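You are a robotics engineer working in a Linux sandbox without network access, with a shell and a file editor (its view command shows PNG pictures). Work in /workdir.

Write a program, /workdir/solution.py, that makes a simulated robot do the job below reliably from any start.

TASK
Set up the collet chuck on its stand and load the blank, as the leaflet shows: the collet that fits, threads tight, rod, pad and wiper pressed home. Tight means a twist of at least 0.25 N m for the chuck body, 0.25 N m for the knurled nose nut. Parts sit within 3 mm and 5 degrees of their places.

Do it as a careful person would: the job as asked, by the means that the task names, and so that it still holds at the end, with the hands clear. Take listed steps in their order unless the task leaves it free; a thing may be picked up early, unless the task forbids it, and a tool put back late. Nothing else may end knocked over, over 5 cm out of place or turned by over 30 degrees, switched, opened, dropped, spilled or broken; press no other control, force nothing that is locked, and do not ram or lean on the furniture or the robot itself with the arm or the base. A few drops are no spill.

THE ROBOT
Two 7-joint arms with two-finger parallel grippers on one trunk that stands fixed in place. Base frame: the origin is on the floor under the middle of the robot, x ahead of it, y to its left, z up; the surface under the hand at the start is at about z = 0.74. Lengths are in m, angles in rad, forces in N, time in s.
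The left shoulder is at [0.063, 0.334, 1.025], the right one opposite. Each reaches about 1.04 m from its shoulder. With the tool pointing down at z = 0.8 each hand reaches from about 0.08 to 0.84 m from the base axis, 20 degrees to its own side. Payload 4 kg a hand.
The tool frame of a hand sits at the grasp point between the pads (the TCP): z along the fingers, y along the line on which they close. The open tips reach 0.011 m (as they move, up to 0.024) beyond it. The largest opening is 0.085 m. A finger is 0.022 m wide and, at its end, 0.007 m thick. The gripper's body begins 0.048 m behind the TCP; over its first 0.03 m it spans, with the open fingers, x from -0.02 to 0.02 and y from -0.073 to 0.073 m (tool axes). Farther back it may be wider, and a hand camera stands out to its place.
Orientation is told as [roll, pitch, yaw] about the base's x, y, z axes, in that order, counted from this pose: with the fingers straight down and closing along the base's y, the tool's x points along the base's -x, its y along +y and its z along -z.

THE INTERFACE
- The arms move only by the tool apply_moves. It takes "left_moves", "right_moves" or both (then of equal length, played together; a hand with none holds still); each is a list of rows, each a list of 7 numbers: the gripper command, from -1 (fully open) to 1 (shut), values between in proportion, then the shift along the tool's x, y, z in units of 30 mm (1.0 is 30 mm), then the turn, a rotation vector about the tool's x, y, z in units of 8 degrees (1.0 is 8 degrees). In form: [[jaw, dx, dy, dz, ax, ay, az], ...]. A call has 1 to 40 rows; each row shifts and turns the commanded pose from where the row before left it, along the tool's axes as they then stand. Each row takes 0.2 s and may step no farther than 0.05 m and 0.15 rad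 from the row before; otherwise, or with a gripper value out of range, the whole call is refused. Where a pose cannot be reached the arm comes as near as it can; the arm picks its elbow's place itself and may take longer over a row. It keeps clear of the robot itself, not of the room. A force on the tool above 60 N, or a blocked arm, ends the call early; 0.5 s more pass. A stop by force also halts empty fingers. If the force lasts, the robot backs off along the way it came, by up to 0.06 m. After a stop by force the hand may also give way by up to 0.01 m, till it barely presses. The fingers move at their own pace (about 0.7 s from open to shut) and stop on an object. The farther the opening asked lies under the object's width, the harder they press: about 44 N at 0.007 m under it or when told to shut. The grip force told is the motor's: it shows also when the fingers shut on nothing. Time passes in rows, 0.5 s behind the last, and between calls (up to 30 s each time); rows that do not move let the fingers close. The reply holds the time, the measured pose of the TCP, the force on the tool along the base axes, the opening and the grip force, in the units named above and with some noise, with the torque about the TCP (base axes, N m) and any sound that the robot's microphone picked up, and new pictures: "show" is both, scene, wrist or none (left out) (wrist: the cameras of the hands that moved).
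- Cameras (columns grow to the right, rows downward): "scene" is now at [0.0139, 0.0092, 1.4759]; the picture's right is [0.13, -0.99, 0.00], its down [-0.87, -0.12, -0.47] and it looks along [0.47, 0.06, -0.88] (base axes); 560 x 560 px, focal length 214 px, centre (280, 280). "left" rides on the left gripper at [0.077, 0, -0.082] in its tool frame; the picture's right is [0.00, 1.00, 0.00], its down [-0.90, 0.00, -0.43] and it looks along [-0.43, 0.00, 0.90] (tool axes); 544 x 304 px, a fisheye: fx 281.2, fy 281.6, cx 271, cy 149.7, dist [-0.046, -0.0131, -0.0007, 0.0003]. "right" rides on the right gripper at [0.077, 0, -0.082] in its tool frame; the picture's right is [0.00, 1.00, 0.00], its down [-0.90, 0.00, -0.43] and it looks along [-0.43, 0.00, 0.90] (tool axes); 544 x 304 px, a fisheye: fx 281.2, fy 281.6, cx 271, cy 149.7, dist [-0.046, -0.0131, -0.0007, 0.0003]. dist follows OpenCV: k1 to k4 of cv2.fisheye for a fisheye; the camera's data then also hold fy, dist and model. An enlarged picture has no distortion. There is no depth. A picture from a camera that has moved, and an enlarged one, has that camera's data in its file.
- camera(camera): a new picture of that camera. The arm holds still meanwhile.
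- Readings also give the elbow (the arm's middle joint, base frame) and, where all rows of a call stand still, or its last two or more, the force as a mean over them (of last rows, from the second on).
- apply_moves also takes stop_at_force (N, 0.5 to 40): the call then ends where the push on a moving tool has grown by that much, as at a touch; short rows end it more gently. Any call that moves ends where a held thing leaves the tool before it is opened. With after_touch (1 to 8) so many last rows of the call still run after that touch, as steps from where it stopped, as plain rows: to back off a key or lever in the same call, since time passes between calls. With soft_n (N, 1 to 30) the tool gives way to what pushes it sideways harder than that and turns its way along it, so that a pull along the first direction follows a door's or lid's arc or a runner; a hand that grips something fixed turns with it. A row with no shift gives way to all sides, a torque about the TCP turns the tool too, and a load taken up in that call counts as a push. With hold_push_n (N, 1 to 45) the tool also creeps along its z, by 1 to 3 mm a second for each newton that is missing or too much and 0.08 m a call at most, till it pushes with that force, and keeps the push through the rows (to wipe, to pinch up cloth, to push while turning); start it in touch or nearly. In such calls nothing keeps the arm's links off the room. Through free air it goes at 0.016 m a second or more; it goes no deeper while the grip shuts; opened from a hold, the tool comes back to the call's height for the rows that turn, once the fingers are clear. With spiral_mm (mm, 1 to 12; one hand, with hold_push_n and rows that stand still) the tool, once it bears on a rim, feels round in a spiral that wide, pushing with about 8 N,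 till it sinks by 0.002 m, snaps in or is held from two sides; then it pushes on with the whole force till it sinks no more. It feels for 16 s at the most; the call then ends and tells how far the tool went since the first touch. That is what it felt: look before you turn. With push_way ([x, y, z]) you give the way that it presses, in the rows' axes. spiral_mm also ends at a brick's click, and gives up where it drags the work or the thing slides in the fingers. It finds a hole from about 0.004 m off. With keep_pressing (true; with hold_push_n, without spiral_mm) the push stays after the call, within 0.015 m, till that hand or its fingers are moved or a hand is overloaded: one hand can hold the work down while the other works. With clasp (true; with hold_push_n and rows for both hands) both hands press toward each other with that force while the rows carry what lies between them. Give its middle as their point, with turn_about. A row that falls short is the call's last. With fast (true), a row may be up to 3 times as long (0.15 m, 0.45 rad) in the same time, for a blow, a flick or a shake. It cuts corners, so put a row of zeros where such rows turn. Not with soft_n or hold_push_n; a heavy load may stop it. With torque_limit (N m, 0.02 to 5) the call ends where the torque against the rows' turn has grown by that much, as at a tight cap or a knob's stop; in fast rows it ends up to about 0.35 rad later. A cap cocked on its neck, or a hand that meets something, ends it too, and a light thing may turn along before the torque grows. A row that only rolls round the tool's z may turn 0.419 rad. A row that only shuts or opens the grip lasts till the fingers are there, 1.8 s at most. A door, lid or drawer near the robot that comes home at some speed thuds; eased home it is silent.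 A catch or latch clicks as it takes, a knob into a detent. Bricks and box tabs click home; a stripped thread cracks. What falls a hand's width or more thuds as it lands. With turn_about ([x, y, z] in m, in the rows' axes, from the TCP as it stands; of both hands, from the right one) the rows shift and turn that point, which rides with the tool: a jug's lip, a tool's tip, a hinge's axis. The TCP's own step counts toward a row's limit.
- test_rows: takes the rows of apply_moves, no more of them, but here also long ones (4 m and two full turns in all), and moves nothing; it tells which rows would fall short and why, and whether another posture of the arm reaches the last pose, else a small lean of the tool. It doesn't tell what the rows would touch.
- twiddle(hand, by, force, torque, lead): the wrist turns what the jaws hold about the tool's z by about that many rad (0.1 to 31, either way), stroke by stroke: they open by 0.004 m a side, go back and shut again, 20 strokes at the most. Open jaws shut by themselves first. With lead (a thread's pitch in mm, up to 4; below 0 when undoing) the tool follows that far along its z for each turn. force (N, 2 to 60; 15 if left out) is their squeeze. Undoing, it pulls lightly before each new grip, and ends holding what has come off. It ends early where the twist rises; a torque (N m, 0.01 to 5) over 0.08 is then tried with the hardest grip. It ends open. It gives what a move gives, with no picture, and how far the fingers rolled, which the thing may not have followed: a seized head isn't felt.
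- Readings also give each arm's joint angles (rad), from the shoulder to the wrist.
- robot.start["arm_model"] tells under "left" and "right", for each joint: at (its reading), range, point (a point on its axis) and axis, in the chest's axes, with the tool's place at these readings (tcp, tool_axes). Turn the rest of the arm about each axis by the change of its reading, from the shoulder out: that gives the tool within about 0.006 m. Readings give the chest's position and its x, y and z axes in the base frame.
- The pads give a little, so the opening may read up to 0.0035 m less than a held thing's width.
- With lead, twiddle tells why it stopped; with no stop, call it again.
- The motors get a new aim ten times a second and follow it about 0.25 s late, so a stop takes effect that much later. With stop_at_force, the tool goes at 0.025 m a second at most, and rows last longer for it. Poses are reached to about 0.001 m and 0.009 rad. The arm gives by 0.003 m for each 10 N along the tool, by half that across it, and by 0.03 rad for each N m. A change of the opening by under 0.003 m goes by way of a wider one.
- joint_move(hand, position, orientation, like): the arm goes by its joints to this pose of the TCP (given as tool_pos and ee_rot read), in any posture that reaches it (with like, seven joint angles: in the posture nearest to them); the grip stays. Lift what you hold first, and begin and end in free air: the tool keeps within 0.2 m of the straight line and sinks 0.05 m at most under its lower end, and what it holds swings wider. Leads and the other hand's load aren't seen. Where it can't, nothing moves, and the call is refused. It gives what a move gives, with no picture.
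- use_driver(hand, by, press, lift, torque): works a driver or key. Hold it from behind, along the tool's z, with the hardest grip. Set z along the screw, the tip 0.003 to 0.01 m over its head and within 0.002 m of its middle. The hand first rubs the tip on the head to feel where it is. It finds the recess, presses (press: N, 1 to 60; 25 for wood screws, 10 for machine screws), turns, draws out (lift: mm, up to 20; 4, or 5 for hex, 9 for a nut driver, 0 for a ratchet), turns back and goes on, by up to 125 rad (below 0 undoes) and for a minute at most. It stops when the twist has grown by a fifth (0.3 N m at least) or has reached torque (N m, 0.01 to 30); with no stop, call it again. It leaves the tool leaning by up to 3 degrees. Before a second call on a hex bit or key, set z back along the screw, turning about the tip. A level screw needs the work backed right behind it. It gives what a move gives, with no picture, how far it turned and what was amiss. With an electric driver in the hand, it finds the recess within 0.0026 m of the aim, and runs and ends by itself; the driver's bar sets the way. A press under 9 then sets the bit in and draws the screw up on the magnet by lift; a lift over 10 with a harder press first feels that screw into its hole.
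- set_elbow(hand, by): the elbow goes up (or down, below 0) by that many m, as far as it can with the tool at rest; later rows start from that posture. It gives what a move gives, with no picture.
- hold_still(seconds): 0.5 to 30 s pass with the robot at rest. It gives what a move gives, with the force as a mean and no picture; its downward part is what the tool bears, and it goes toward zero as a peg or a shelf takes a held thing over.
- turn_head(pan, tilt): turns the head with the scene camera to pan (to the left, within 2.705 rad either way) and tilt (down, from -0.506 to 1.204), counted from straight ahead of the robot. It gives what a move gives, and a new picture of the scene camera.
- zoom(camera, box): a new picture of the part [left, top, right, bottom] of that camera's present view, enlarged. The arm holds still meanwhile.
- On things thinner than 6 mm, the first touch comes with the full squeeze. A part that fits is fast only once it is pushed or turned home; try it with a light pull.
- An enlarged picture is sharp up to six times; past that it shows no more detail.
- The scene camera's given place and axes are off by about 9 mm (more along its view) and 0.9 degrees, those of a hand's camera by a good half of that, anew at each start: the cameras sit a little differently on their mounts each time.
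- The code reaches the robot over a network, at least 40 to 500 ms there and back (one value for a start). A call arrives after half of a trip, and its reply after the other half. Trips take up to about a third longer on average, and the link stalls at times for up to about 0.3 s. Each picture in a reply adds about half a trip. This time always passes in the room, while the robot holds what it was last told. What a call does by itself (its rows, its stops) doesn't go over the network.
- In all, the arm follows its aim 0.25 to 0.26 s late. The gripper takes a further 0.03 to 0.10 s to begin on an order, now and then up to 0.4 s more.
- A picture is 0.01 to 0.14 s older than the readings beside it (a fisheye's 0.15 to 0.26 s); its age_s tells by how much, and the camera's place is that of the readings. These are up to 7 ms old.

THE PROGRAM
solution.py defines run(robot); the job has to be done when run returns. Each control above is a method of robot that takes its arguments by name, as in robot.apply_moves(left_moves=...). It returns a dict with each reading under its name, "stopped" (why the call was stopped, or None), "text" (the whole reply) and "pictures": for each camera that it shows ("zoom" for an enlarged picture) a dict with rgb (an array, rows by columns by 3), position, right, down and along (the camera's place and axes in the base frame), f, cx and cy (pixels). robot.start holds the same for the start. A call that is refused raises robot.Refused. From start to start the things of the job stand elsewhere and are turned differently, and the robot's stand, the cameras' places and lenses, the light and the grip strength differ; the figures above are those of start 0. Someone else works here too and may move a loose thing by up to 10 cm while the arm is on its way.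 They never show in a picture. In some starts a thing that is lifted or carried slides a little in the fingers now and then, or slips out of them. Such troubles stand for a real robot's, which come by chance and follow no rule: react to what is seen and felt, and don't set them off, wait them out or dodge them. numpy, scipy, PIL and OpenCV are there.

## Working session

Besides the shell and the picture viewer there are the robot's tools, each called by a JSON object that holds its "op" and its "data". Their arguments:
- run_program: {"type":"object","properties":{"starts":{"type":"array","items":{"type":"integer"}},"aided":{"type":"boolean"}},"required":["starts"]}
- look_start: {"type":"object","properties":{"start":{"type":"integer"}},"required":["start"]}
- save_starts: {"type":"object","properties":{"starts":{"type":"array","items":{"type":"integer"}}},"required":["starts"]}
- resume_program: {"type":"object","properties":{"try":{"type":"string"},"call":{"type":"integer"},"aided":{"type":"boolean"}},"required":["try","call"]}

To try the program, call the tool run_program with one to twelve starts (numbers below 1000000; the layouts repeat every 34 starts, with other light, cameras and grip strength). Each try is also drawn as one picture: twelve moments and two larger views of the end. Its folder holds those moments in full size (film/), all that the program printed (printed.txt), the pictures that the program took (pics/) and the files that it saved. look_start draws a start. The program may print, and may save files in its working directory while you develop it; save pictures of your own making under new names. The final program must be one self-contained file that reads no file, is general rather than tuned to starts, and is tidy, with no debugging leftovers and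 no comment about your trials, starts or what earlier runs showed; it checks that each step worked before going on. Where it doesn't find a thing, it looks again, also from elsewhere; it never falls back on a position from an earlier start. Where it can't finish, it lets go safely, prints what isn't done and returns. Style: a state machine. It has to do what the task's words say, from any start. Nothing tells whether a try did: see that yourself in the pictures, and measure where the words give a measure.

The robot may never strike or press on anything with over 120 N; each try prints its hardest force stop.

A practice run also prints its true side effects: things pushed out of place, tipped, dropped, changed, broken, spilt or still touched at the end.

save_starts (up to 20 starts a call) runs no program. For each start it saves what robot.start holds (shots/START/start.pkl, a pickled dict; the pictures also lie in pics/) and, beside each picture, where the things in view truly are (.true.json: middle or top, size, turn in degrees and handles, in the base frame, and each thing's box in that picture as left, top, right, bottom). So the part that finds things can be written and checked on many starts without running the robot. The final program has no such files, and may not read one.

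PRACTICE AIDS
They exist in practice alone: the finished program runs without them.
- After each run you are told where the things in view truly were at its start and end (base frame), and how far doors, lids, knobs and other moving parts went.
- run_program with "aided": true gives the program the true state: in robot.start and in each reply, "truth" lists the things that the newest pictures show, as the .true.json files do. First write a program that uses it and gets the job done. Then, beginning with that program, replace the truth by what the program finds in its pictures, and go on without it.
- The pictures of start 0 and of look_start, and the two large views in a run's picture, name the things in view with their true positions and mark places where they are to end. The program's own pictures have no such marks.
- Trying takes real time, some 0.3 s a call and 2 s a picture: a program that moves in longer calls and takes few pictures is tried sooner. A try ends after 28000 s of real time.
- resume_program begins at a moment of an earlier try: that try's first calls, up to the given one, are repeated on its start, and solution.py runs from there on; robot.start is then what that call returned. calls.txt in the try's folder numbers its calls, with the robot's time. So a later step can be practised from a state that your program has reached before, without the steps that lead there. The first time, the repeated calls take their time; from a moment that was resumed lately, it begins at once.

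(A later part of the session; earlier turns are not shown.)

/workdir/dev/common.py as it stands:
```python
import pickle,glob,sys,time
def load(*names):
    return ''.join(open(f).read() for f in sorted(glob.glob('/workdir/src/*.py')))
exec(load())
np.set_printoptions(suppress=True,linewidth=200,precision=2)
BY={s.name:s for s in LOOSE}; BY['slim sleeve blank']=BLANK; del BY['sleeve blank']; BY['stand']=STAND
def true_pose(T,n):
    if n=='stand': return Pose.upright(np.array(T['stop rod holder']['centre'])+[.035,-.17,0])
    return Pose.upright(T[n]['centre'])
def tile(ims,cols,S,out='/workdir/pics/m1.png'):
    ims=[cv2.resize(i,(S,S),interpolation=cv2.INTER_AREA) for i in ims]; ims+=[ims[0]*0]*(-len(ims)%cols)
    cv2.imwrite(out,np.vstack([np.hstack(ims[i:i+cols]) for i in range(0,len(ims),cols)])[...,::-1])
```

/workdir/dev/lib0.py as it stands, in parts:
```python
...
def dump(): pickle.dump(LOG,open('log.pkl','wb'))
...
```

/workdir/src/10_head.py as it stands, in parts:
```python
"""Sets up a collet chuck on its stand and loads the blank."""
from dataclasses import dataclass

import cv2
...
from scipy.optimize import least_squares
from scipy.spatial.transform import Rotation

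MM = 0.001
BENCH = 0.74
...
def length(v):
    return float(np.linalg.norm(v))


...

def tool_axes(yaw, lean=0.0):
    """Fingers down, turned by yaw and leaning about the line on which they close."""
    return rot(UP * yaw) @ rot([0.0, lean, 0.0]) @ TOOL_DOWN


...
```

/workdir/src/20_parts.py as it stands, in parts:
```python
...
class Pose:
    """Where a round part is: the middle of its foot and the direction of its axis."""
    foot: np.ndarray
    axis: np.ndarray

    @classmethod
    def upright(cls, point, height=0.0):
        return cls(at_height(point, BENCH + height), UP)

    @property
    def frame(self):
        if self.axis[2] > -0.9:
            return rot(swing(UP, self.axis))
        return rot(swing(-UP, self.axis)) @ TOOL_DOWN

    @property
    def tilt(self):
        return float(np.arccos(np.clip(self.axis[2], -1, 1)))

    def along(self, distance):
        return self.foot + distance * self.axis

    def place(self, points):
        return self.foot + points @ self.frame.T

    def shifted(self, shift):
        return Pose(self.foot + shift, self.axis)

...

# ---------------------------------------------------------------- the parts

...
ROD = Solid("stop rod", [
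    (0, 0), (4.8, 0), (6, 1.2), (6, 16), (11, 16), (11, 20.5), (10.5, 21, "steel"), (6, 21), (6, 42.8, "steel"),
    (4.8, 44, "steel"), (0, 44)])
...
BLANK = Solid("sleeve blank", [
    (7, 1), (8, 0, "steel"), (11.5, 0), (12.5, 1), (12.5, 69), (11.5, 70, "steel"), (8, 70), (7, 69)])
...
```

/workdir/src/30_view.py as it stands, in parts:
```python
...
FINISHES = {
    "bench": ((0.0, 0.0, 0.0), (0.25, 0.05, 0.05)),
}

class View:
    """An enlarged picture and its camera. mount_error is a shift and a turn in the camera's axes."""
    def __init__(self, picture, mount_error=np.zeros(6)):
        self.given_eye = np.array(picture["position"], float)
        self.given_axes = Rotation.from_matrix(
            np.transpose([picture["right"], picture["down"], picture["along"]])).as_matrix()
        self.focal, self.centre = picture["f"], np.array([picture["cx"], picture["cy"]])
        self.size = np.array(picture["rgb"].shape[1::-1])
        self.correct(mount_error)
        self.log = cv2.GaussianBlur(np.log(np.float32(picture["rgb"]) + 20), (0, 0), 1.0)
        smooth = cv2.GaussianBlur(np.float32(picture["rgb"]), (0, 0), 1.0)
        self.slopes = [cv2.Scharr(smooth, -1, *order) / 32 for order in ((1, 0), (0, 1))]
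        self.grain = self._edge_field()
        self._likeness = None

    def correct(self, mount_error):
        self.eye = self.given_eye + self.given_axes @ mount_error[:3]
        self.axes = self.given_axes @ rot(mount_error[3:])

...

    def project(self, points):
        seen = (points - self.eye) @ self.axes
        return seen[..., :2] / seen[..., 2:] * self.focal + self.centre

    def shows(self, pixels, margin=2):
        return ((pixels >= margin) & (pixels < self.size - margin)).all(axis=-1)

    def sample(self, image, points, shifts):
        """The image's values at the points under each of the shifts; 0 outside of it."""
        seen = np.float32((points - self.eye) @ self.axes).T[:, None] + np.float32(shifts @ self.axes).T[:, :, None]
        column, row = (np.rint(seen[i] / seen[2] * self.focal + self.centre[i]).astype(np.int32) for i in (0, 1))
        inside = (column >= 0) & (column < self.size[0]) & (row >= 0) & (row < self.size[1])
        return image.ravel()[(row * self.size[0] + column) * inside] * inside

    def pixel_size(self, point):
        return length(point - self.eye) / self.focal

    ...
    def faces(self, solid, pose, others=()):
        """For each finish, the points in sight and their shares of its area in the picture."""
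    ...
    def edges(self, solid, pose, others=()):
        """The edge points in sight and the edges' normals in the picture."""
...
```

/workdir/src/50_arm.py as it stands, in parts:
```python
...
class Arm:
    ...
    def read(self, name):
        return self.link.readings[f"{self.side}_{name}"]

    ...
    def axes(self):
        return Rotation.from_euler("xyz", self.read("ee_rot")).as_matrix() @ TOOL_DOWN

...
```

View /workdir/pics/m1.png

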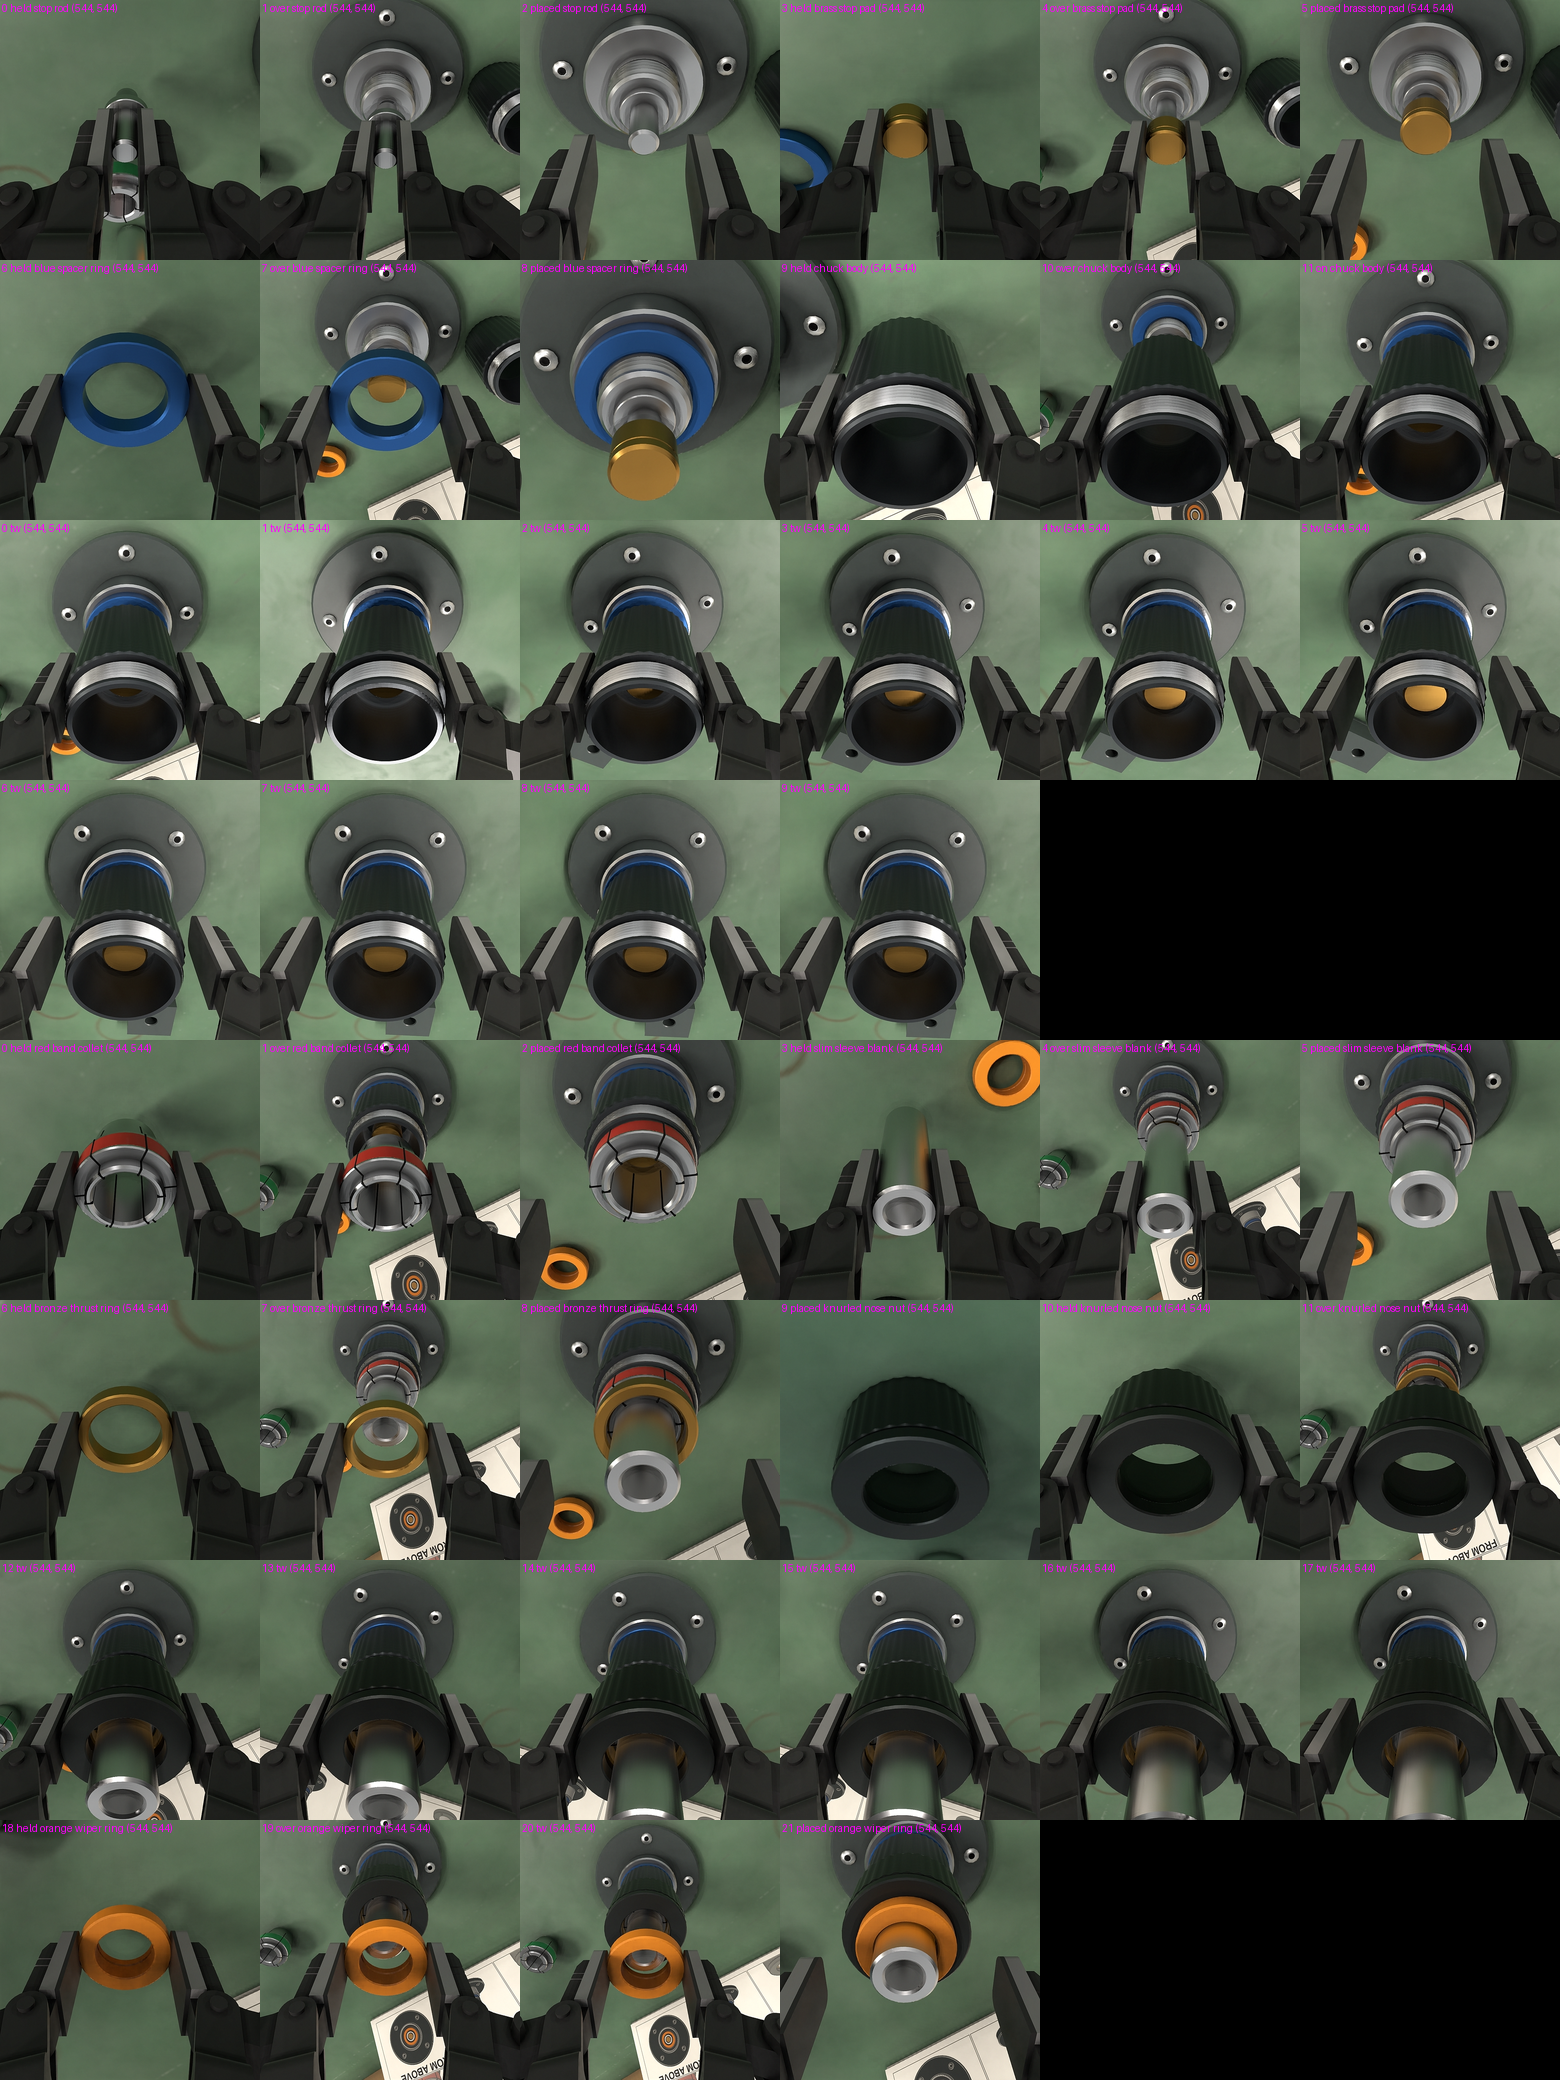

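```bash
cd /workdir && python3 - <<'E'
s=open('src/30_view.py').read()
s=s.replace('''    "bench": ((0.0, 0.0, 0.0), (0.25, 0.05, 0.05)),
''','''    "bench": ((-0.05, 0.0, 0.0), (0.20, 0.05, 0.05)),
    "black": ((-0.95, 0.04, 0.08), (0.35, 0.09, 0.11)),
    "slate": ((-0.27, 0.11, 0.16), (0.25, 0.06, 0.07)),
    "steel": ((0.35, 0.15, 0.18), (0.45, 0.07, 0.08)),
    "blue": ((-0.10, -0.35, 0.60), (0.30, 0.17, 0.15)),
    "brass": ((0.05, 0.41, -0.40), (0.40, 0.09, 0.13)),
    "dim brass": ((-0.60, 0.22, -0.36), (0.35, 0.13, 0.18)),
    "orange": ((0.22, 0.60, -0.60), (0.35, 0.10, 0.17)),
    "dim orange": ((-0.50, 0.60, -0.53), (0.35, 0.15, 0.22)),
    "red": ((-0.40, 0.78, 0.03), (0.35, 0.24, 0.14)),
    "green": ((-0.40, -0.46, -0.20), (0.30, 0.15, 0.13)),
''')
s=s.replace('''        self._likeness = None
''','''        self._likeness = {}
''').replace('''    @property
    def tint''','''    @cached_property
    def tint''')
s=s.replace('''    def project(self''','''    def likeness(self, finish):
        """How much each pixel looks like the finish rather than the bench or anything else."""
        if finish not in self._likeness:
            own, bench = ((((self.tint - np.float32(mean)) / np.float32(spread)) ** 2).sum(axis=2)
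                          for mean, spread in (FINISHES[finish], FINISHES["bench"]))
            self._likeness[finish] = expit((np.minimum(bench, 12) - own) / 2)
        return self._likeness[finish]

    def project(self''')
s=s.rstrip('\n')+'''

    def colour_score(self, solid, pose, shifts, others=()):
        """From 0 to 1: how well the colours agree with the part at each of the shifts."""
        scores = [self.sample(self.likeness(finish), points, shifts) @ shares
                  for finish, (points, shares) in self.faces(solid, pose, others).items()]
        return np.prod(scores, axis=0) ** (1 / len(scores)) if scores else np.full(len(shifts), 0.5)

    def edge_score(self, solid, pose, shifts, others=()):
        """Up to 1: how well the edges agree with the part at each of the shifts."""
        points, normals = self.edges(solid, pose, others)
        directions = np.complex64((normals[:, 0] - 1j * normals[:, 1]) ** 2)
        return (self.sample(self.grain, points, shifts) @ directions).real / max(len(points), 20)

    def best_match(self, solid, poses, shifts, others=()):
        """The best of the poses under the best of the shifts."""
        matches = []
        for pose in poses:
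            scores = (self.edge_score(solid, pose, shifts, others)
                      * np.sqrt(self.colour_score(solid, pose, shifts, others)))
            matches.append(Match(float(scores.max()), pose.shifted(shifts[scores.argmax()])))
        return max(matches)

    def search(self, solid, pose, radius, count=4, others=()):
        """The best matches of the part within the radius of the pose, in the same level plane."""
        step = max(solid.radius / 8, 2 * MM)
        shifts = grid(radius, step)
        size = int(np.sqrt(len(shifts)))
        colours = np.float32(self.colour_score(solid, pose, shifts)).reshape(size, size)
        peaks = np.flatnonzero((colours == cv2.dilate(colours, np.ones((7, 7)))) & (colours > 0.15))
        peaks = peaks[np.argsort(-colours.ravel()[peaks])[:count]]
        fine = grid(3 * step, max(self.pixel_size(pose.foot), 0.4 * MM))
        return sorted((self.best_match(solid, [pose.shifted(shifts[peak])], fine, others) for peak in peaks),
                      reverse=True)

    def nearest_edges(self, points, normals, reach):
        """Where the picture has an edge near each point along its normal, and how clear it is."""
        offsets = np.arange(-reach - 1, reach + 1.1, 0.5)
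        pixels = self.project(points)
        lines = np.float32(pixels[:, None] + normals[:, None] * offsets[:, None])
        dx, dy = (cv2.remap(slope, lines, None, cv2.INTER_CUBIC) for slope in self.slopes)
        across = np.linalg.norm(dx * normals[:, :1, None] + dy * normals[:, 1:, None], axis=2)
        whole = np.sqrt((dx ** 2 + dy ** 2).sum(axis=2))
        before, middle, after = across[:, :-2], across[:, 1:-1], across[:, 2:]
        clarity = (middle > before) * (middle >= after) * (middle > 0.9 * whole[:, 1:-1]) * middle / (middle + 6)
        pick = np.arange(len(points)), (clarity * np.exp(-(offsets[1:-1] / reach) ** 2)).argmax(axis=1)
        offset = offsets[1:-1][pick[1]] + 0.25 * (after - before)[pick] / np.maximum(
            (2 * middle - before - after)[pick], 1e-3) * (clarity[pick] > 0)
        return pixels + normals * offset[:, None], clarity[pick] * self.shows(pixels, reach + 2)


'''
open('src/30_view.py','w').write(s)
s=open('src/10_head.py').read()
s=s.replace('from dataclasses import dataclass\n','from dataclasses import dataclass, field\nfrom functools import cached_property\n').replace('import Rotation\n','import Rotation\nfrom scipy.special import expit\n')
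s=s.replace('''def tool_axes''','''def grid(radius, step, first=(1.0, 0.0, 0.0), second=(0.0, 1.0, 0.0)):
    """A square of shifts along two directions."""
    marks = np.arange(-round(radius / step), round(radius / step) + 1) * step
    return (marks[:, None, None] * first + marks[None, :, None] * second).reshape(-1, 3)


def tool_axes''')
open('src/10_head.py','w').write(s)
s=open('src/20_parts.py').read()
s=s.replace('''# ---------------------------------------------------------------- the parts''','''@dataclass(order=True)
class Match:
    score: float
    pose: Pose = field(compare=False)


# ---------------------------------------------------------------- the parts''')
open('src/20_parts.py','w').write(s)
E
cat > dev/t2.py <<'E'
exec(open('dev/common.py').read())
from collections import defaultdict
R=defaultdict(list)
t0=time.time()
for s in range(1,13):
    L=pickle.load(open(f'runs/008_start{s}/log.pkl','rb')); T=L[-1]['truth']
    V=[View(l['pic']) for l in L if l['tag']=='tile']
    M={}
    for n,so in BY.items():
        M[n]=[]
        for v in V:
            d=v.axes@[*((v.size/2-v.centre)/v.focal),1]; c=v.eye+d*(BENCH-v.eye[2])/d[2]
            M[n]+=v.search(so,Pose.upright(c),.27,12 if so in(ROD,BLANK) else 4)
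        M[n].sort(reverse=True)
    off=M['stand'][0].pose.foot-true_pose(T,'stand').foot
    print(s,'off',off*1000,round(time.time()-t0))
    for n in BY:
        p=true_pose(T,n).foot+off; S=true_pose(T,'stand').foot+off
        good=[m for m in M[n] if length(m.pose.foot-p)<.02]; bad=[m for m in M[n] if length(m.pose.foot-p)>=.02]
        def near(m):
            k=min(BY,key=lambda k:length(true_pose(T,k).foot+off-m.pose.foot))
            return k[-6:] if length(true_pose(T,k).foot+off-m.pose.foot)<.07 else str((m.pose.foot-S)[:2])
        R[n].append((good[0].score if good else 0,length(good[0].pose.foot-p)*1000 if good else 99,bad[0].score if bad else 0,near(bad[0]) if bad else ''))
for n in R:
    print(n); print('  true',np.array([r[0] for r in R[n]]),'err',np.array([r[1] for r in R[n]]).round()); print('  false',[(round(r[2],2),r[3]) for r in R[n]])
E
python3 dev/t2.py
```

```text
1 off [17.28  8.6   0.  ] 13
2 off [-0.85 -2.73  0.  ] 25
3 off [-6.05 18.41  0.  ] 37
4 off [ -8.36 -18.98   0.  ] 49
5 off [ -5.42 -10.83   0.  ] 60
6 off [-1.31  2.78  0.  ] 72
7 off [-7.48  6.37  0.  ] 85
8 off [ 6.5  -5.56  0.  ] 97
9 off [-12.91  13.25   0.  ] 108
10 off [ 7.1  12.92  0.  ] 120
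11 off [-11.95 -10.45   0.  ] 133
12 off [ 1.24 -1.73  0.  ] 145
chuck body
  true [0.86 0.86 0.83 0.74 0.82 0.78 0.9  0.9  0.82 0.79 0.84 0.87] err [ 4.  4.  3. 12.  8.  6. 11.  5.  3.  1.  2.  8.]
  false [(0.43, 'se nut'), (0.37, 'stand'), (0.5, 'se nut'), (0.49, 'se nut'), (0.51, 'se nut'), (0.36, 'stand'), (0.51, 'se nut'), (0.43, 'se nut'), (0.52, 'se nut'), (0.54, 'se nut'), (0.39, 'se nut'), (0.52, 'se nut')]
knurled nose nut
  true [0.82 0.86 0.86 0.8  0.87 0.84 0.87 0.81 0.88 0.86 0.87 0.86] err [2. 2. 3. 0. 2. 5. 5. 4. 6. 2. 5. 1.]
  false [(0.48, 'k body'), (0.44, 'k body'), (0.51, 'k body'), (0.36, 'k body'), (0.4, 'k body'), (0.43, 'k body'), (0.47, 'k body'), (0.53, 'k body'), (0.49, 'k body'), (0.42, 'k body'), (0.5, 'k body'), (0.43, 'k body')]
blue spacer ring
  true [0.93 0.93 0.97 0.94 0.96 0.94 0.96 0.94 0.95 0.96 0.96 0.95] err [ 4.  4.  1.  3.  4.  4.  3.  2. 10.  4.  1.  4.]
  false [(0.07, 'r ring'), (0.17, '[ 0.46 -0.62]'), (0.25, '[ 0.42 -0.67]'), (0.19, '[0.47 0.62]'), (0.21, '[0.45 0.62]'), (0.22, '[0.46 0.62]'), (0.2, '[ 0.45 -0.63]'), (0.14, '[0.46 0.63]'), (0.19, '[ 0.42 -0.66]'), (0.22, '[ 0.4  -0.66]'), (0.2, '[ 0.47 -0.63]'), (0.21, '[ 0.46 -0.63]')]
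red band collet
  true [0.71 0.66 0.74 0.7  0.62 0.61 0.64 0.67 0.65 0.62 0.56 0.56] err [1. 4. 2. 1. 2. 4. 6. 4. 6. 5. 1. 5.]
  false [(0.47, 'collet'), (0.5, '[ 0.21 -0.16]'), (0.47, 'stand'), (0.48, '[ 0.22 -0.17]'), (0.48, '[ 0.24 -0.17]'), (0.49, '[ 0.2  -0.15]'), (0.47, 'stand'), (0.44, 'stand'), (0.46, 'stand'), (0.54, '[ 0.19 -0.15]'), (0.48, 'stand'), (0.49, 'stand')]
green band collet
  true [0.76 0.72 0.67 0.76 0.67 0.71 0.65 0.69 0.67 0.65 0.63 0.61] err [1. 4. 2. 1. 3. 3. 3. 3. 4. 2. 1. 4.]
  false [(0.14, 'se nut'), (0.24, 'collet'), (0.2, 'k body'), (0.21, 'collet'), (0.22, 'collet'), (0.31, 'collet'), (0.15, 'k body'), (0.16, 'collet'), (0.2, 'collet'), (0.2, 'k body'), (0.19, 'collet'), (0.18, 'collet')]
orange wiper ring
  true [0.93 0.96 0.96 0.96 0.93 0.94 0.95 0.94 0.95 0.95 0.96 0.96] err [5. 5. 2. 1. 7. 2. 3. 4. 3. 3. 2. 3.]
  false [(0.55, 't ring'), (0.57, 't ring'), (0.56, 't ring'), (0.59, 't ring'), (0.61, 't ring'), (0.56, 't ring'), (0.51, 't ring'), (0.6, 't ring'), (0.59, 't ring'), (0.55, 't ring'), (0.56, 't ring'), (0.53, 't ring')]
bronze thrust ring
  true [0.89 0.93 0.93 0.9  0.93 0.   0.91 0.92 0.95 0.93 0.92 0.92] err [ 7.  2.  1.  4.  6. 99.  9.  2.  3.  7.  4.  8.]
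  false [(0.65, '[ 0.43 -0.16]'), (0.66, '[ 0.44 -0.17]'), (0.66, 'r ring'), (0.64, 'r ring'), (0.65, 'r ring'), (0.67, 'r ring'), (0.67, '[ 0.42 -0.19]'), (0.63, 'r ring'), (0.65, 'r ring'), (0.64, 'r ring'), (0.63, 'r ring'), (0.67, 'r ring')]
brass stop pad
  true [0.81 0.86 0.85 0.85 0.85 0.87 0.88 0.88 0.88 0.91 0.89 0.88] err [3. 5. 4. 5. 3. 4. 4. 3. 2. 3. 2. 3.]
  false [(0.36, '[ 0.27 -0.27]'), (0.32, 'r ring'), (0.38, '[ 0.41 -0.18]'), (0.32, 'r ring'), (0.36, 'r ring'), (0.4, '[ 0.41 -0.2 ]'), (0.37, 'r ring'), (0.62, '[ 0.26 -0.18]'), (0.67, '[ 0.21 -0.16]'), (0.34, 'r ring'), (0.34, 'r ring'), (0.3, '[ 0.28 -0.28]')]
stop rod holder
  true [0.68 0.71 0.7  0.69 0.75 0.71 0.7  0.73 0.7  0.71 0.7  0.7 ] err [3. 4. 2. 3. 4. 4. 4. 2. 4. 2. 1. 4.]
  false [(0.45, 'k body'), (0.38, 'k body'), (0.36, '[0.34 0.18]'), (0.41, 'collet'), (0.32, 'k body'), (0.32, 'k body'), (0.46, 'k body'), (0.43, 'k body'), (0.36, 'se nut'), (0.35, '[0.32 0.17]'), (0.33, 'k body'), (0.34, 'k body')]
stop rod
  true [0.   0.   0.62 0.69 0.75 0.   0.   0.74 0.   0.15 0.   0.74] err [99. 99.  2. 15.  5. 99. 99.  1. 99.  4. 99.  2.]
  false [(0.43, 'collet'), (0.38, 'collet'), (0.35, '[0.34 0.18]'), (0.37, 'collet'), (0.4, 'collet'), (0.32, '[0.22 0.15]'), (0.36, 'collet'), (0.4, 'collet'), (0.37, 'collet'), (0.41, 'collet'), (0.42, 'collet'), (0.41, 'collet')]
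slim sleeve blank
  true [0.85 0.89 0.89 0.82 0.89 0.9  0.   0.92 0.89 0.9  0.94 0.86] err [ 3.  3.  3.  2.  1.  2. 99.  3.  9.  3.  2.  7.]
  false [(0.51, 'collet'), (0.42, 'collet'), (0.33, 'stand'), (0.42, 'collet'), (0.39, 'stand'), (0.42, 'stand'), (0.39, 'collet'), (0.4, 'stand'), (0.36, 'stand'), (0.36, 'stand'), (0.33, 'stand'), (0.36, 'stand')]
stand
  true [0.74 0.75 0.79 0.7  0.76 0.76 0.78 0.74 0.78 0.81 0.8  0.79] err [0. 0. 0. 0. 0. 0. 0. 0. 0. 0. 0. 0.]
  false [(0.2, '[ 0.23 -0.16]'), (0.18, '[ 0.44 -0.21]'), (0.16, '[0.24 0.02]'), (0.19, '[ 0.24 -0.17]'), (0.19, '[0.47 0.19]'), (0.18, '[ 0.24 -0.13]'), (0.16, '[ 0.23 -0.01]'), (0.17, '[ 0.27 -0.21]'), (0.16, 'collet'), (0.16, 'collet'), (0.18, 'collet'), (0.15, '[ 0.22 -0.21]')]
```

```bash
cd /workdir && python3 - <<'E'
s=open('src/30_view.py').read()
a=s.index('    def likeness(self'); b=s.index('    def project(self')
s=s[:a]+'''    @cached_property
    def likeness(self):
        """For each finish, how much each pixel looks like it rather than like anything else."""
        tint = np.moveaxis(self._tint(), 2, 0).copy()
        misfits = {finish: sum(((plane - mean) / spread) ** 2 for plane, mean, spread in zip(tint, *colour))
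                   for finish, colour in FINISHES.items()}
        best = np.minimum(np.min(list(misfits.values()), axis=0) + 4, 12)
        rival = np.minimum(best, misfits["bench"])
        return {finish: expit(((best if finish == "bench" else rival) - misfit) / 2)
                for finish, misfit in misfits.items()}

'''+s[b:]
s=s.replace('''    @cached_property
    def tint(self)''','''    def _tint(self)''').replace("        self._likeness = {}\n","")
a=s.index('    def colour_score(self'); b=s.index('    def nearest_edges(self')
s=s[:a]+'''    def scores(self, solid, pose, shifts, others=()):
        """Up to 1: how well colours and edges agree with the part at each of the shifts."""
        colours = [self.sample(self.likeness[finish], points, shifts) @ shares
                   for finish, (points, shares) in self.faces(solid, pose, others).items()]
        colour = np.prod(colours, axis=0) ** (1 / len(colours)) if colours else np.full(len(shifts), 0.7)
        points, normals = self.edges(solid, pose, others)
        directions = np.complex64((normals[:, 0] - 1j * normals[:, 1]) ** 2) / max(len(points), 20)
        edge = np.zeros(len(shifts))
        edge[colour > 0.1] = (self.sample(self.grain, points, shifts[colour > 0.1]) @ directions).real
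        return edge * np.sqrt(colour)

    def best_match(self, solid, poses, shifts, others=()):
        """The best of the poses under the best of the shifts."""
        scores = [self.scores(solid, pose, shifts, others) for pose in poses]
        which, where = np.unravel_index(np.argmax(scores), np.shape(scores))
        return Match(float(scores[which][where]), poses[which].shifted(shifts[where]))

    def search(self, solid, pose, radius, others=()):
        """The best few matches of the part within the radius of the pose, in the same level plane."""
        step = max(solid.radius / 8, 2 * MM)
        shifts = grid(radius, step)
        scores = self.scores(solid, pose, shifts).reshape(int(np.sqrt(len(shifts))), -1)
        peaks = np.flatnonzero((scores == cv2.dilate(scores, np.ones((7, 7)))) & (scores > 0.1))
        peaks = peaks[np.argsort(-scores.ravel()[peaks])[:4]]
        fine = grid(2 * step, max(self.pixel_size(pose.foot), 0.4 * MM))
        return [self.best_match(solid, [pose.shifted(shifts[peak])], fine, others) for peak in peaks]

'''+s[b:]
open('src/30_view.py','w').write(s)
s=open('dev/t2.py').read().replace(',12 if so in(ROD,BLANK) else 4','')
open('dev/t2.py','w').write(s)
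E
python3 dev/t2.py | grep -v off | cut -c1-260
```

```text
chuck body
  true [0.81 0.81 0.78 0.7  0.77 0.73 0.84 0.84 0.78 0.75 0.79 0.81] err [ 4.  4.  3. 12.  7.  6. 11.  5.  3.  1.  1.  7.]
  false [(0.42, 'se nut'), (0.47, 'se nut'), (0.47, 'se nut'), (0.45, 'se nut'), (0.47, 'se nut'), (0.43, 'se nut'), (0.48, 'se nut'), (0.39, 'se nut'), (0.48, 'se nut'), (0.49, 'se nut'), (0.46, 'se nut'), (0.48, 'se nut')]
knurled nose nut
  true [0.76 0.81 0.78 0.75 0.81 0.79 0.8  0.75 0.79 0.8  0.82 0.81] err [2. 2. 3. 0. 3. 5. 5. 4. 6. 3. 5. 2.]
  false [(0.44, 'k body'), (0.43, 'k body'), (0.53, 'k body'), (0.35, 'r ring'), (0.4, 'k body'), (0.42, 'k body'), (0.43, 'k body'), (0.47, 'k body'), (0.45, 'k body'), (0.4, 'k body'), (0.45, 'k body'), (0.4, 'k body')]
blue spacer ring
  true [0.87 0.88 0.91 0.89 0.9  0.88 0.9  0.89 0.9  0.9  0.9  0.9 ] err [ 4.  4.  2.  3.  3.  4.  3.  2. 10.  4.  1.  4.]
  false [(0, ''), (0, ''), (0.22, '[ 0.43 -0.66]'), (0.13, '[0.46 0.61]'), (0.15, '[0.46 0.63]'), (0.19, '[0.46 0.62]'), (0.14, '[ 0.46 -0.63]'), (0, ''), (0.21, '[ 0.44 -0.66]'), (0, ''), (0.15, '[0.46 0.62]'), (0.13, '[ 0.45 -0.63]')]
red band collet
  true [0.67 0.62 0.69 0.66 0.58 0.58 0.6  0.63 0.61 0.58 0.52 0.52] err [1. 4. 2. 1. 2. 4. 6. 4. 6. 5. 2. 6.]
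  false [(0.36, '[ 0.22 -0.16]'), (0.36, '[ 0.21 -0.16]'), (0.35, '[ 0.2  -0.15]'), (0.34, '[ 0.22 -0.16]'), (0.3, '[ 0.28 -0.19]'), (0.33, '[ 0.21 -0.15]'), (0.35, '[ 0.2  -0.18]'), (0.31, '[ 0.23 -0.18]'), (0.36, '[ 0.19 -0.15]'), (0.36, '[ 0.19 -0.15]'), (0
green band collet
  true [0.72 0.68 0.63 0.71 0.63 0.67 0.61 0.65 0.63 0.63 0.59 0.57] err [1. 4. 2. 1. 3. 3. 3. 3. 3. 2. 2. 4.]
  false [(0.13, 'collet'), (0.17, 'collet'), (0.15, 'collet'), (0.15, 'collet'), (0.14, 'collet'), (0.2, 'collet'), (0, ''), (0, ''), (0.16, 'collet'), (0.13, 'collet'), (0.14, 'collet'), (0.14, 'collet')]
orange wiper ring
  true [0.86 0.9  0.89 0.89 0.86 0.87 0.88 0.88 0.88 0.88 0.89 0.89] err [5. 5. 2. 1. 7. 2. 3. 4. 3. 3. 3. 3.]
  false [(0.38, '[0.27 0.05]'), (0.44, '[0.28 0.06]'), (0.41, '[0.26 0.06]'), (0.34, '[0.27 0.04]'), (0.37, '[0.27 0.03]'), (0.33, '[0.27 0.05]'), (0.39, '[0.25 0.03]'), (0.44, '[0.28 0.03]'), (0.37, '[0.23 0.05]'), (0.37, '[0.24 0.06]'), (0.38, '[0.28 0.02]')
bronze thrust ring
  true [0.84 0.87 0.88 0.85 0.88 0.83 0.85 0.87 0.89 0.88 0.87 0.86] err [ 7.  2.  1.  4.  6. 11.  9.  2.  4.  6.  5.  7.]
  false [(0.56, '[ 0.43 -0.16]'), (0.57, '[ 0.44 -0.17]'), (0.58, '[ 0.41 -0.17]'), (0.55, '[ 0.43 -0.19]'), (0.43, 'r ring'), (0.59, '[ 0.42 -0.19]'), (0.59, '[ 0.42 -0.19]'), (0.39, 'r ring'), (0.51, '[ 0.39 -0.18]'), (0.52, '[ 0.4  -0.18]'), (0.53, '[ 0.45 
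brass stop pad
  true [0.77 0.81 0.79 0.79 0.81 0.81 0.82 0.82 0.83 0.86 0.83 0.84] err [4. 5. 4. 6. 3. 4. 4. 3. 2. 3. 3. 2.]
  false [(0.52, '[ 0.25 -0.16]'), (0.49, '[ 0.24 -0.16]'), (0.51, '[ 0.23 -0.15]'), (0.52, '[ 0.25 -0.17]'), (0.51, '[ 0.27 -0.18]'), (0.5, '[ 0.23 -0.16]'), (0.51, '[ 0.23 -0.18]'), (0.5, '[ 0.26 -0.19]'), (0.52, '[ 0.22 -0.16]'), (0.5, '[ 0.22 -0.16]'), (0.5
stop rod holder
  true [0.64 0.66 0.67 0.65 0.71 0.69 0.67 0.69 0.68 0.68 0.69 0.66] err [3. 4. 2. 4. 3. 4. 4. 2. 4. 2. 1. 3.]
  false [(0.47, 'stand'), (0.49, 'stand'), (0.48, 'stand'), (0.47, 'stand'), (0.43, 'stand'), (0.44, 'stand'), (0.47, 'stand'), (0.46, 'stand'), (0.45, 'stand'), (0.45, 'stand'), (0.5, 'stand'), (0.51, 'stand')]
stop rod
  true [0.63 0.57 0.58 0.65 0.74 0.57 0.63 0.75 0.68 0.66 0.64 0.7 ] err [ 1.  2.  2. 14.  4. 12.  1.  1.  3.  3.  0.  1.]
  false [(0.5, 'stand'), (0.42, 'stand'), (0.38, '[0.34 0.18]'), (0.42, 'stand'), (0.46, 'stand'), (0.44, 'stand'), (0.4, 'stand'), (0.47, 'stand'), (0.38, 'stand'), (0.38, 'collet'), (0.39, '[0.4  0.03]'), (0.41, 'collet')]
slim sleeve blank
  true [0.8  0.83 0.83 0.77 0.84 0.84 0.81 0.87 0.83 0.84 0.88 0.79] err [3. 3. 3. 2. 1. 2. 9. 3. 9. 3. 2. 8.]
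  false [(0.47, '[ 0.4  -0.21]'), (0.45, '[ 0.4  -0.21]'), (0.45, '[0.23 0.02]'), (0.48, '[ 0.24 -0.01]'), (0.4, '[ 0.25 -0.01]'), (0.47, '[0.24 0.01]'), (0.44, '[ 0.22 -0.01]'), (0.42, '[ 0.26 -0.19]'), (0.47, '[0.21 0.01]'), (0.44, '[0.21 0.01]'), (0.43, '[ 
stand
  true [0.69 0.7  0.73 0.66 0.72 0.71 0.73 0.69 0.74 0.75 0.75 0.74] err [0. 0. 0. 0. 0. 0. 0. 0. 0. 0. 0. 0.]
  false [(0.18, '[ 0.19 -0.16]'), (0.17, '[ 0.18 -0.15]'), (0.18, '[ 0.18 -0.14]'), (0.22, 'stand'), (0.16, '[ 0.26 -0.18]'), (0.15, '[ 0.18 -0.14]'), (0.16, '[ 0.17 -0.17]'), (0.17, '[ 0.24 -0.18]'), (0.18, '[ 0.16 -0.15]'), (0.17, '[ 0.16 -0.14]'), (0.17, '[
```

```bash
cd /workdir && python3 - <<'E'
s=open('src/30_view.py').read()
s=s.rstrip('\n')+'''

    def edge_misfit(self, solid, pose, reach, others=()):
        """A function that tells how far, in pixels, a pose is from the edges found near this one."""
        points, normals = self.edges(solid, pose, others)
        targets, clarity = self.nearest_edges(points, normals, reach)
        own = (points - pose.foot) @ pose.frame
        return lambda trial: ((self.project(trial.place(own)) - targets) * normals).sum(axis=1) * clarity

    def fit(self, solid, pose, shifts, turns=np.zeros((0, 3)), others=()):
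        """Fits the part to the edges. The shifts and turns are its freedoms, each as long as is likely."""
        def posed(values):
            turned = pose.turned(values[len(shifts):] @ turns, pose.along(solid.height / 2))
            return turned.shifted(values[:len(shifts)] @ shifts)

        values = np.zeros(len(shifts) + len(turns))
        for reach in (5, 3, 2):
            misfit = self.edge_misfit(solid, posed(values), reach, others)
            values = solve(lambda trial: misfit(posed(trial)), values)
        return self.best_match(solid, [posed(values)], np.zeros((1, 3)), others)


def solve(misfit, values):
    """Robust least squares on misfits in pixels, for values that are expected within about 1 of 0."""
    def residuals(trial):
        pixels = misfit(trial)
        return np.concatenate([pixels / np.sqrt(1 + np.abs(pixels) / 0.5), 1.5 * trial])

    return least_squares(residuals, values).x


def calibrate(views, poses):
    """A hand camera's mount error and the stand's place, from the stand's poses in several views."""
    misfits = [view.edge_misfit(STAND, pose, 2) for view, pose in zip(views, poses)]
    likely = np.array([10 * MM] * 3 + [0.02] * 3 + [30 * MM] * 2)
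    middle = np.mean([pose.foot[:2] for pose in poses], axis=0)

    def misfit(values):
        for view in views:
            view.correct((values * likely)[:6])
        return np.concatenate([each(Pose.upright(middle + (values * likely)[6:])) for each in misfits])

    values = solve(misfit, np.zeros(8)) * likely
    return values[:6], Pose.upright(middle + values[6:])


'''
open('src/30_view.py','w').write(s)
E
cat > dev/t3.py <<'E'
exec(open('dev/common.py').read())
from collections import defaultdict
R=defaultdict(list); CAL={}
for s in range(1,13):
    L=pickle.load(open(f'runs/008_start{s}/log.pkl','rb')); T=L[-1]['truth']
    for h in ('left','right'):
        if (s,h)==(6,'left'): continue
        V=[View(l['pic']) for l in L if l['tag']=='stand' and l['hand']==h]; S=true_pose(T,'stand')
        M=[max(v.search(STAND,S,.04)) for v in V]
        F=[v.fit(STAND,m.pose,np.eye(3)*.006,np.eye(3)[:2]*.01) for v,m in zip(V,M)]
        e,P=calibrate(V,[f.pose for f in F]); CAL[s,h]=e
        for v in V: v.correct(e)
        G=[v.fit(STAND,P,np.eye(3)*.006) for v in V]
        print(s,h,np.array([f.score for f in F]),'mount',e[:3]*1000,np.degrees(e[3:]),'stand',(P.foot-S.foot)[:2]*1000,'max resid',np.abs([(g.pose.foot-P.foot)*1000 for g in G]).max(0))
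        for l in L:
            if l['hand']==h and l['tag']!='stand':
                v=View(l['pic'],e); so=BY[l['tag']]; p=true_pose(l['truth'],l['tag'])
                m=max(v.search(so,p,.05)); f=v.fit(so,m.pose,np.eye(3)[:2]*.003); g=v.fit(so,f.pose,np.eye(3)*.005)
                A=l['pose'][1]
                R[so.name].append([m.score,f.score,g.score,*((f.pose.foot-p.foot)@A)[:2]*1000,*((g.pose.foot-p.foot)@A)*1000])
pickle.dump(CAL,open('dev/cal8.pkl','wb'))
for n,r in R.items():
    r=np.array(r); print(n[-12:],'min',r[:,:3].min(0),'mean',r.mean(0),'sd',r[:,3:].std(0))
E
time python3 dev/t3.py
```

```text
1 left [0.85 0.84 0.84 0.78] mount [ 3.85 -0.11  1.25] [-0.26  0.13 -0.2 ] stand [-0.01  0.45] max resid [0.13 0.21 0.61]
1 right [0.75 0.8  0.83 0.76] mount [ 0.66  1.42 -1.49] [ 0.28 -0.41  0.19] stand [-0.2   0.47] max resid [0.57 0.36 0.74]
2 left [0.84 0.79 0.79 0.67] mount [-3.14  2.22 -6.81] [0.72 0.45 0.46] stand [0.84 0.82] max resid [0.28 0.37 0.59]
2 right [0.81 0.83 0.83 0.79] mount [ 6.77 -3.28  0.49] [-0.01 -0.17  0.15] stand [ 0.2  -0.06] max resid [0.29 0.22 0.29]
3 left [0.83 0.75 0.84 0.76] mount [ 0.13 -2.83 -7.61] [-0.28 -0.3   0.32] stand [-0.98 -0.47] max resid [0.15 0.29 0.43]
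3 right [0.83 0.84 0.85 0.81] mount [-1.41  0.7   2.46] [-0.38  0.13  0.55] stand [-0.01  0.31] max resid [0.06 0.04 0.14]
4 left [0.77 0.77 0.81 0.75] mount [-0.47  2.67  2.9 ] [-0.09  0.48  0.24] stand [ 0.88 -0.58] max resid [0.11 0.09 0.5 ]
4 right [0.74 0.81 0.84 0.77] mount [ 1.09 -0.41 -0.82] [-0.12 -0.27  0.99] stand [0.05 0.49] max resid [0.3  0.26 0.83]
5 left [0.76 0.61 0.73 0.72] mount [-3.2   2.11  8.25] [-0.26 -0.07  0.66] stand [-0.4   0.42] max resid [0.25 0.14 0.43]
5 right [0.68 0.7  0.67 0.62] mount [-4.99  1.05 -4.62] [-0.07  0.67 -1.25] stand [0.61 0.26] max resid [2.98 2.53 4.77]
6 right [0.83 0.83 0.83 0.77] mount [5.27 6.55 9.  ] [-0.32  0.04 -0.02] stand [ 0.2  -0.04] max resid [0.13 0.05 0.24]
7 left [0.82 0.85 0.84 0.79] mount [6.04 0.76 2.36] [-0.6  -0.2   0.87] stand [-0.53  1.  ] max resid [0.22 0.05 0.6 ]
7 right [0.81 0.84 0.84 0.8 ] mount [-0.47  3.04  0.84] [-0.06  0.11 -0.4 ] stand [-0.33 -0.06] max resid [0.15 0.22 0.27]
8 left [0.76 0.79 0.8  0.79] mount [ 1.7  -1.52  0.7 ] [-0.39 -0.55  0.19] stand [0.05 1.45] max resid [0.42 0.46 0.56]
8 right [0.79 0.8  0.84 0.6 ] mount [-0.73  4.88 -3.3 ] [ 0.14  1.15 -1.47] stand [-0.28 -0.13] max resid [0.33 0.18 0.8 ]
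9 left [0.81 0.8  0.86 0.79] mount [ 1.75 -1.99  2.19] [-0.09 -0.48 -0.04] stand [-0.07 -0.43] max resid [0.1  0.07 0.43]
9 right [0.72 0.71 0.74 0.61] mount [ 2.35  1.47 -4.14] [-0.55  0.05 -0.29] stand [0.62 0.44] max resid [2.25 2.04 4.42]
10 left [0.82 0.8  0.85 0.79] mount [-1.69 -3.33 -6.11] [ 0.5  -0.46  0.75] stand [-1.   -0.61] max resid [0.11 0.17 0.06]
10 right [0.73 0.58 0.61 0.41] mount [-2.36  2.99 -5.79] [-0.24  0.12 -0.68] stand [0.53 0.05] max resid [3.16 3.13 6.42]
11 left [0.82 0.84 0.85 0.81] mount [-2.5  -1.59 -0.03] [ 0.18 -0.41  0.67] stand [0.66 0.25] max resid [0.16 0.07 0.12]
11 right [0.81 0.83 0.83 0.79] mount [-1.03 -2.68 -0.53] [ 0.01  0.72 -1.08] stand [ 0.09 -0.33] max resid [0.27 0.09 0.42]
12 left [0.8  0.81 0.85 0.77] mount [ 7.11 -1.23 -3.22] [-0.37  0.    1.4 ] stand [-0.19  0.78] max resid [0.2  0.16 0.21]
12 right [0.8  0.77 0.79 0.59] mount [-2.87 -1.41  5.4 ] [-0.02  0.08 -0.13] stand [-1.17 -0.17] max resid [0.54 0.57 1.13]
 band collet min [0.61 0.61 0.7 ] mean [ 0.71  0.71  0.73 -0.16  0.02 -0.19  0.07  0.18] sd [0.79 0.55 1.56 0.59 2.3 ]
led nose nut min [0.47 0.47 0.62] mean [ 0.65  0.66  0.69 -0.58  0.26 -1.16  0.18  1.54] sd [0.5  0.76 1.17 0.69 1.98]
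stop rod min [0.71 0.73 0.73] mean [ 0.75  0.76  0.76  0.21  0.3   0.3   0.3  -0.19] sd [0.88 0.76 0.92 0.76 0.41]
ass stop pad min [0.86 0.87 0.87] mean [ 0.89  0.89  0.9  -0.53  0.26 -0.68  0.25  0.43] sd [0.68 0.66 1.22 0.66 1.89]
 spacer ring min [0.89 0.89 0.89] mean [ 0.91  0.91  0.91  0.07  0.1  -0.18  0.1   0.59] sd [0.78 0.71 0.83 0.7  0.44]
chuck body min [0.51 0.49 0.49] mean [ 0.64  0.64  0.64 -0.54  0.19 -0.59  0.2   0.06] sd [1.13 0.53 1.01 0.54 0.54]
 thrust ring min [0.87 0.86 0.88] mean [ 0.9   0.9   0.9  -0.12  0.11  0.1   0.11 -0.59] sd [0.87 0.58 0.79 0.57 0.53]
sleeve blank min [0.66 0.62 0.81] mean [ 0.83  0.83  0.86 -0.13  0.16 -0.67  0.2   0.98] sd [0.39 0.65 1.16 0.68 2.31]
 band collet min [0.58 0.56 0.7 ] mean [ 0.7   0.71  0.73  0.19  0.11 -0.02  0.17  0.45] sd [0.64 0.68 1.44 0.72 2.2 ]
e wiper ring min [0.77 0.76 0.87] mean [ 0.88  0.88  0.9  -0.48 -0.01 -0.67  0.02  0.64] sd [0.8  0.48 1.34 0.5  2.27]
real	0m44.535s
user	1m15.275s
sys	0m2.182s
```

```bash
cd /workdir && cat > dev/t4.py <<'E'
exec(open('dev/common.py').read())
CAL=pickle.load(open('dev/cal8.pkl','rb'))
for s,h in((5,'right'),(9,'right'),(10,'right'),(12,'right'),(8,'left')):
    L=pickle.load(open(f'runs/008_start{s}/log.pkl','rb')); T=L[-1]['truth']
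    for l in L:
        if l['hand']==h:
            v=View(l['pic'],CAL[s,h]); so=BY[l['tag']]; p=true_pose(l['truth'],l['tag'])
            m=max(v.search(so,p,.05)); g=v.fit(so,m.pose,np.eye(3)*.005);g=v.fit(so,g.pose,np.eye(3)*.005)
            print(s,l['tag'][-8:],round(g.score,2),(g.pose.foot-p.foot)*1000,l['pic'].get('age_s'))
E
python3 dev/t4.py; grep right runs/008_start10/printed.txt | head -6
```

```text
5 stand 0.76 [ 3.33 -0.45 -3.52] 0.223
5 stand 0.8 [ 1.37 -2.14 -4.75] 0.245
5 stand 0.83 [-0.71 -2.3  -4.85] 0.24
5 stand 0.75 [ 3.84  0.22 -3.51] 0.227
5 d collet 0.73 [ 2.2  -0.74 -3.82] 0.234
5 ve blank 0.82 [ 2.84  0.06 -4.42] 0.235
5 nose nut 0.7 [ 2.2  -1.92 -4.31] 0.23
5 d collet 0.76 [ 2.08 -1.28 -4.22] 0.227
5 per ring 0.9 [ 1.07 -1.82 -4.11] 0.227
9 stand 0.82 [ 2.89 -0.15 -4.54] 0.214
9 stand 0.83 [ 1.3  -1.12 -3.25] 0.195
9 stand 0.85 [-0.22 -1.67 -3.8 ] 0.2
9 stand 0.79 [ 2.88  0.75 -2.53] 0.207
9 per ring 0.89 [ 2.2  -1.28 -2.02] 0.212
9 d collet 0.71 [ 1.76 -0.7  -2.06] 0.214
9 nose nut 0.7 [ 1.71 -1.84 -3.48] 0.212
9 d collet 0.73 [ 1.   -1.26 -1.63] 0.203
9 ve blank 0.89 [ 1.38 -0.83 -2.88] 0.189
10 stand 0.8 [ 4.25 -1.02 -7.75] 0.175
10 stand 0.82 [ 1.72 -3.25 -7.13] 0.175
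10 stand 0.85 [-1.49 -3.4  -7.23] 0.198
10 stand 0.78 [ 5.91  0.01 -6.  ] 0.183
10 stop pad 0.92 [ 3.86 -1.99 -6.64] 0.172
10 nose nut 0.72 [ 3.37 -2.94 -7.88] 0.171
10 uck body 0.49 [ 0.24  1.19 -0.06] 0.179
10 d collet 0.73 [ 2.23 -2.42 -5.97] 0.199
10 per ring 0.91 [ 1.97 -3.21 -6.58] 0.176
10 ve blank 0.86 [ 2.2  -3.21 -6.98] 0.202
10 d collet 0.75 [ 1.33 -3.49 -6.11] 0.173
12 stand 0.8 [-1.55 -0.12  0.74] 0.227
12 stand 0.84 [-1.46  0.15  0.6 ] 0.234
12 stand 0.83 [-0.98  0.4   1.13] 0.227
12 stand 0.78 [-1.7  -0.43  0.8 ] 0.229
12 per ring 0.91 [-1.39  0.16  0.81] 0.231
12 nose nut 0.75 [-0.84 -0.67  0.62] 0.226
12 d collet 0.73 [-2.49  0.18  1.09] 0.218
12 d collet 0.74 [-1.85  1.46  2.04] 0.206
12 ve blank 0.87 [-1.16 -0.08  1.52] 0.227
8 stand 0.76 [0.07 1.49 0.21] 0.192
8 stand 0.79 [-0.37  0.99 -0.15] 0.21
8 stand 0.8 [0.15 1.4  0.57] 0.208
8 stand 0.79 [0.16 1.47 0.01] 0.218
8 stop rod 0.75 [-0.79  1.33  0.19] 0.216
8 cer ring 0.9 [-0.33  1.17 -1.19] 0.214
8 ust ring 0.89 [-1.16  0.66  0.07] 0.215
8 stop pad 0.88 [-0.19  0.96 -0.21] 0.196
8 uck body 0.64 [0.13 1.29 0.11] 0.197
park right [-1.395, 0.269, -0.81, 1.728, 0.206, 1.232, 1.941] [0.072, -0.4354, 1.4316]
stand right 0.0 [-2.7  3.   2. ] [0.152, 0.916, -0.963, 1.009, 0.705, 1.51, 2.019] [0.3864, -0.2871, 1.2851] 41.4
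stand right 0.0 [ 3.5 -1.3  1.3] [0.187, 0.984, -0.747, 1.066, 0.628, 1.306, 1.189] [0.4048, -0.27, 1.2593] 44.3
stand right 0.0 [ 0.1 -0.2  0.1] [0.244, 0.929, -0.572, 1.098, 0.475, 1.234, 0.361] [0.3833, -0.2544, 1.2788] 47.0
stand right 0.3 [-1. -0. -1.] [-0.033, 0.831, -0.934, 1.607, 0.963, 0.852, 1.714] [0.369, -0.348, 1.3153] 51.4
brass stop pad right 0.0 [ 1.3 -2.4  1.9] [0.072, 0.709, -0.962, 1.737, 0.653, 1.052, 1.328] [0.3309, -0.3203, 1.3504] 53.8
```

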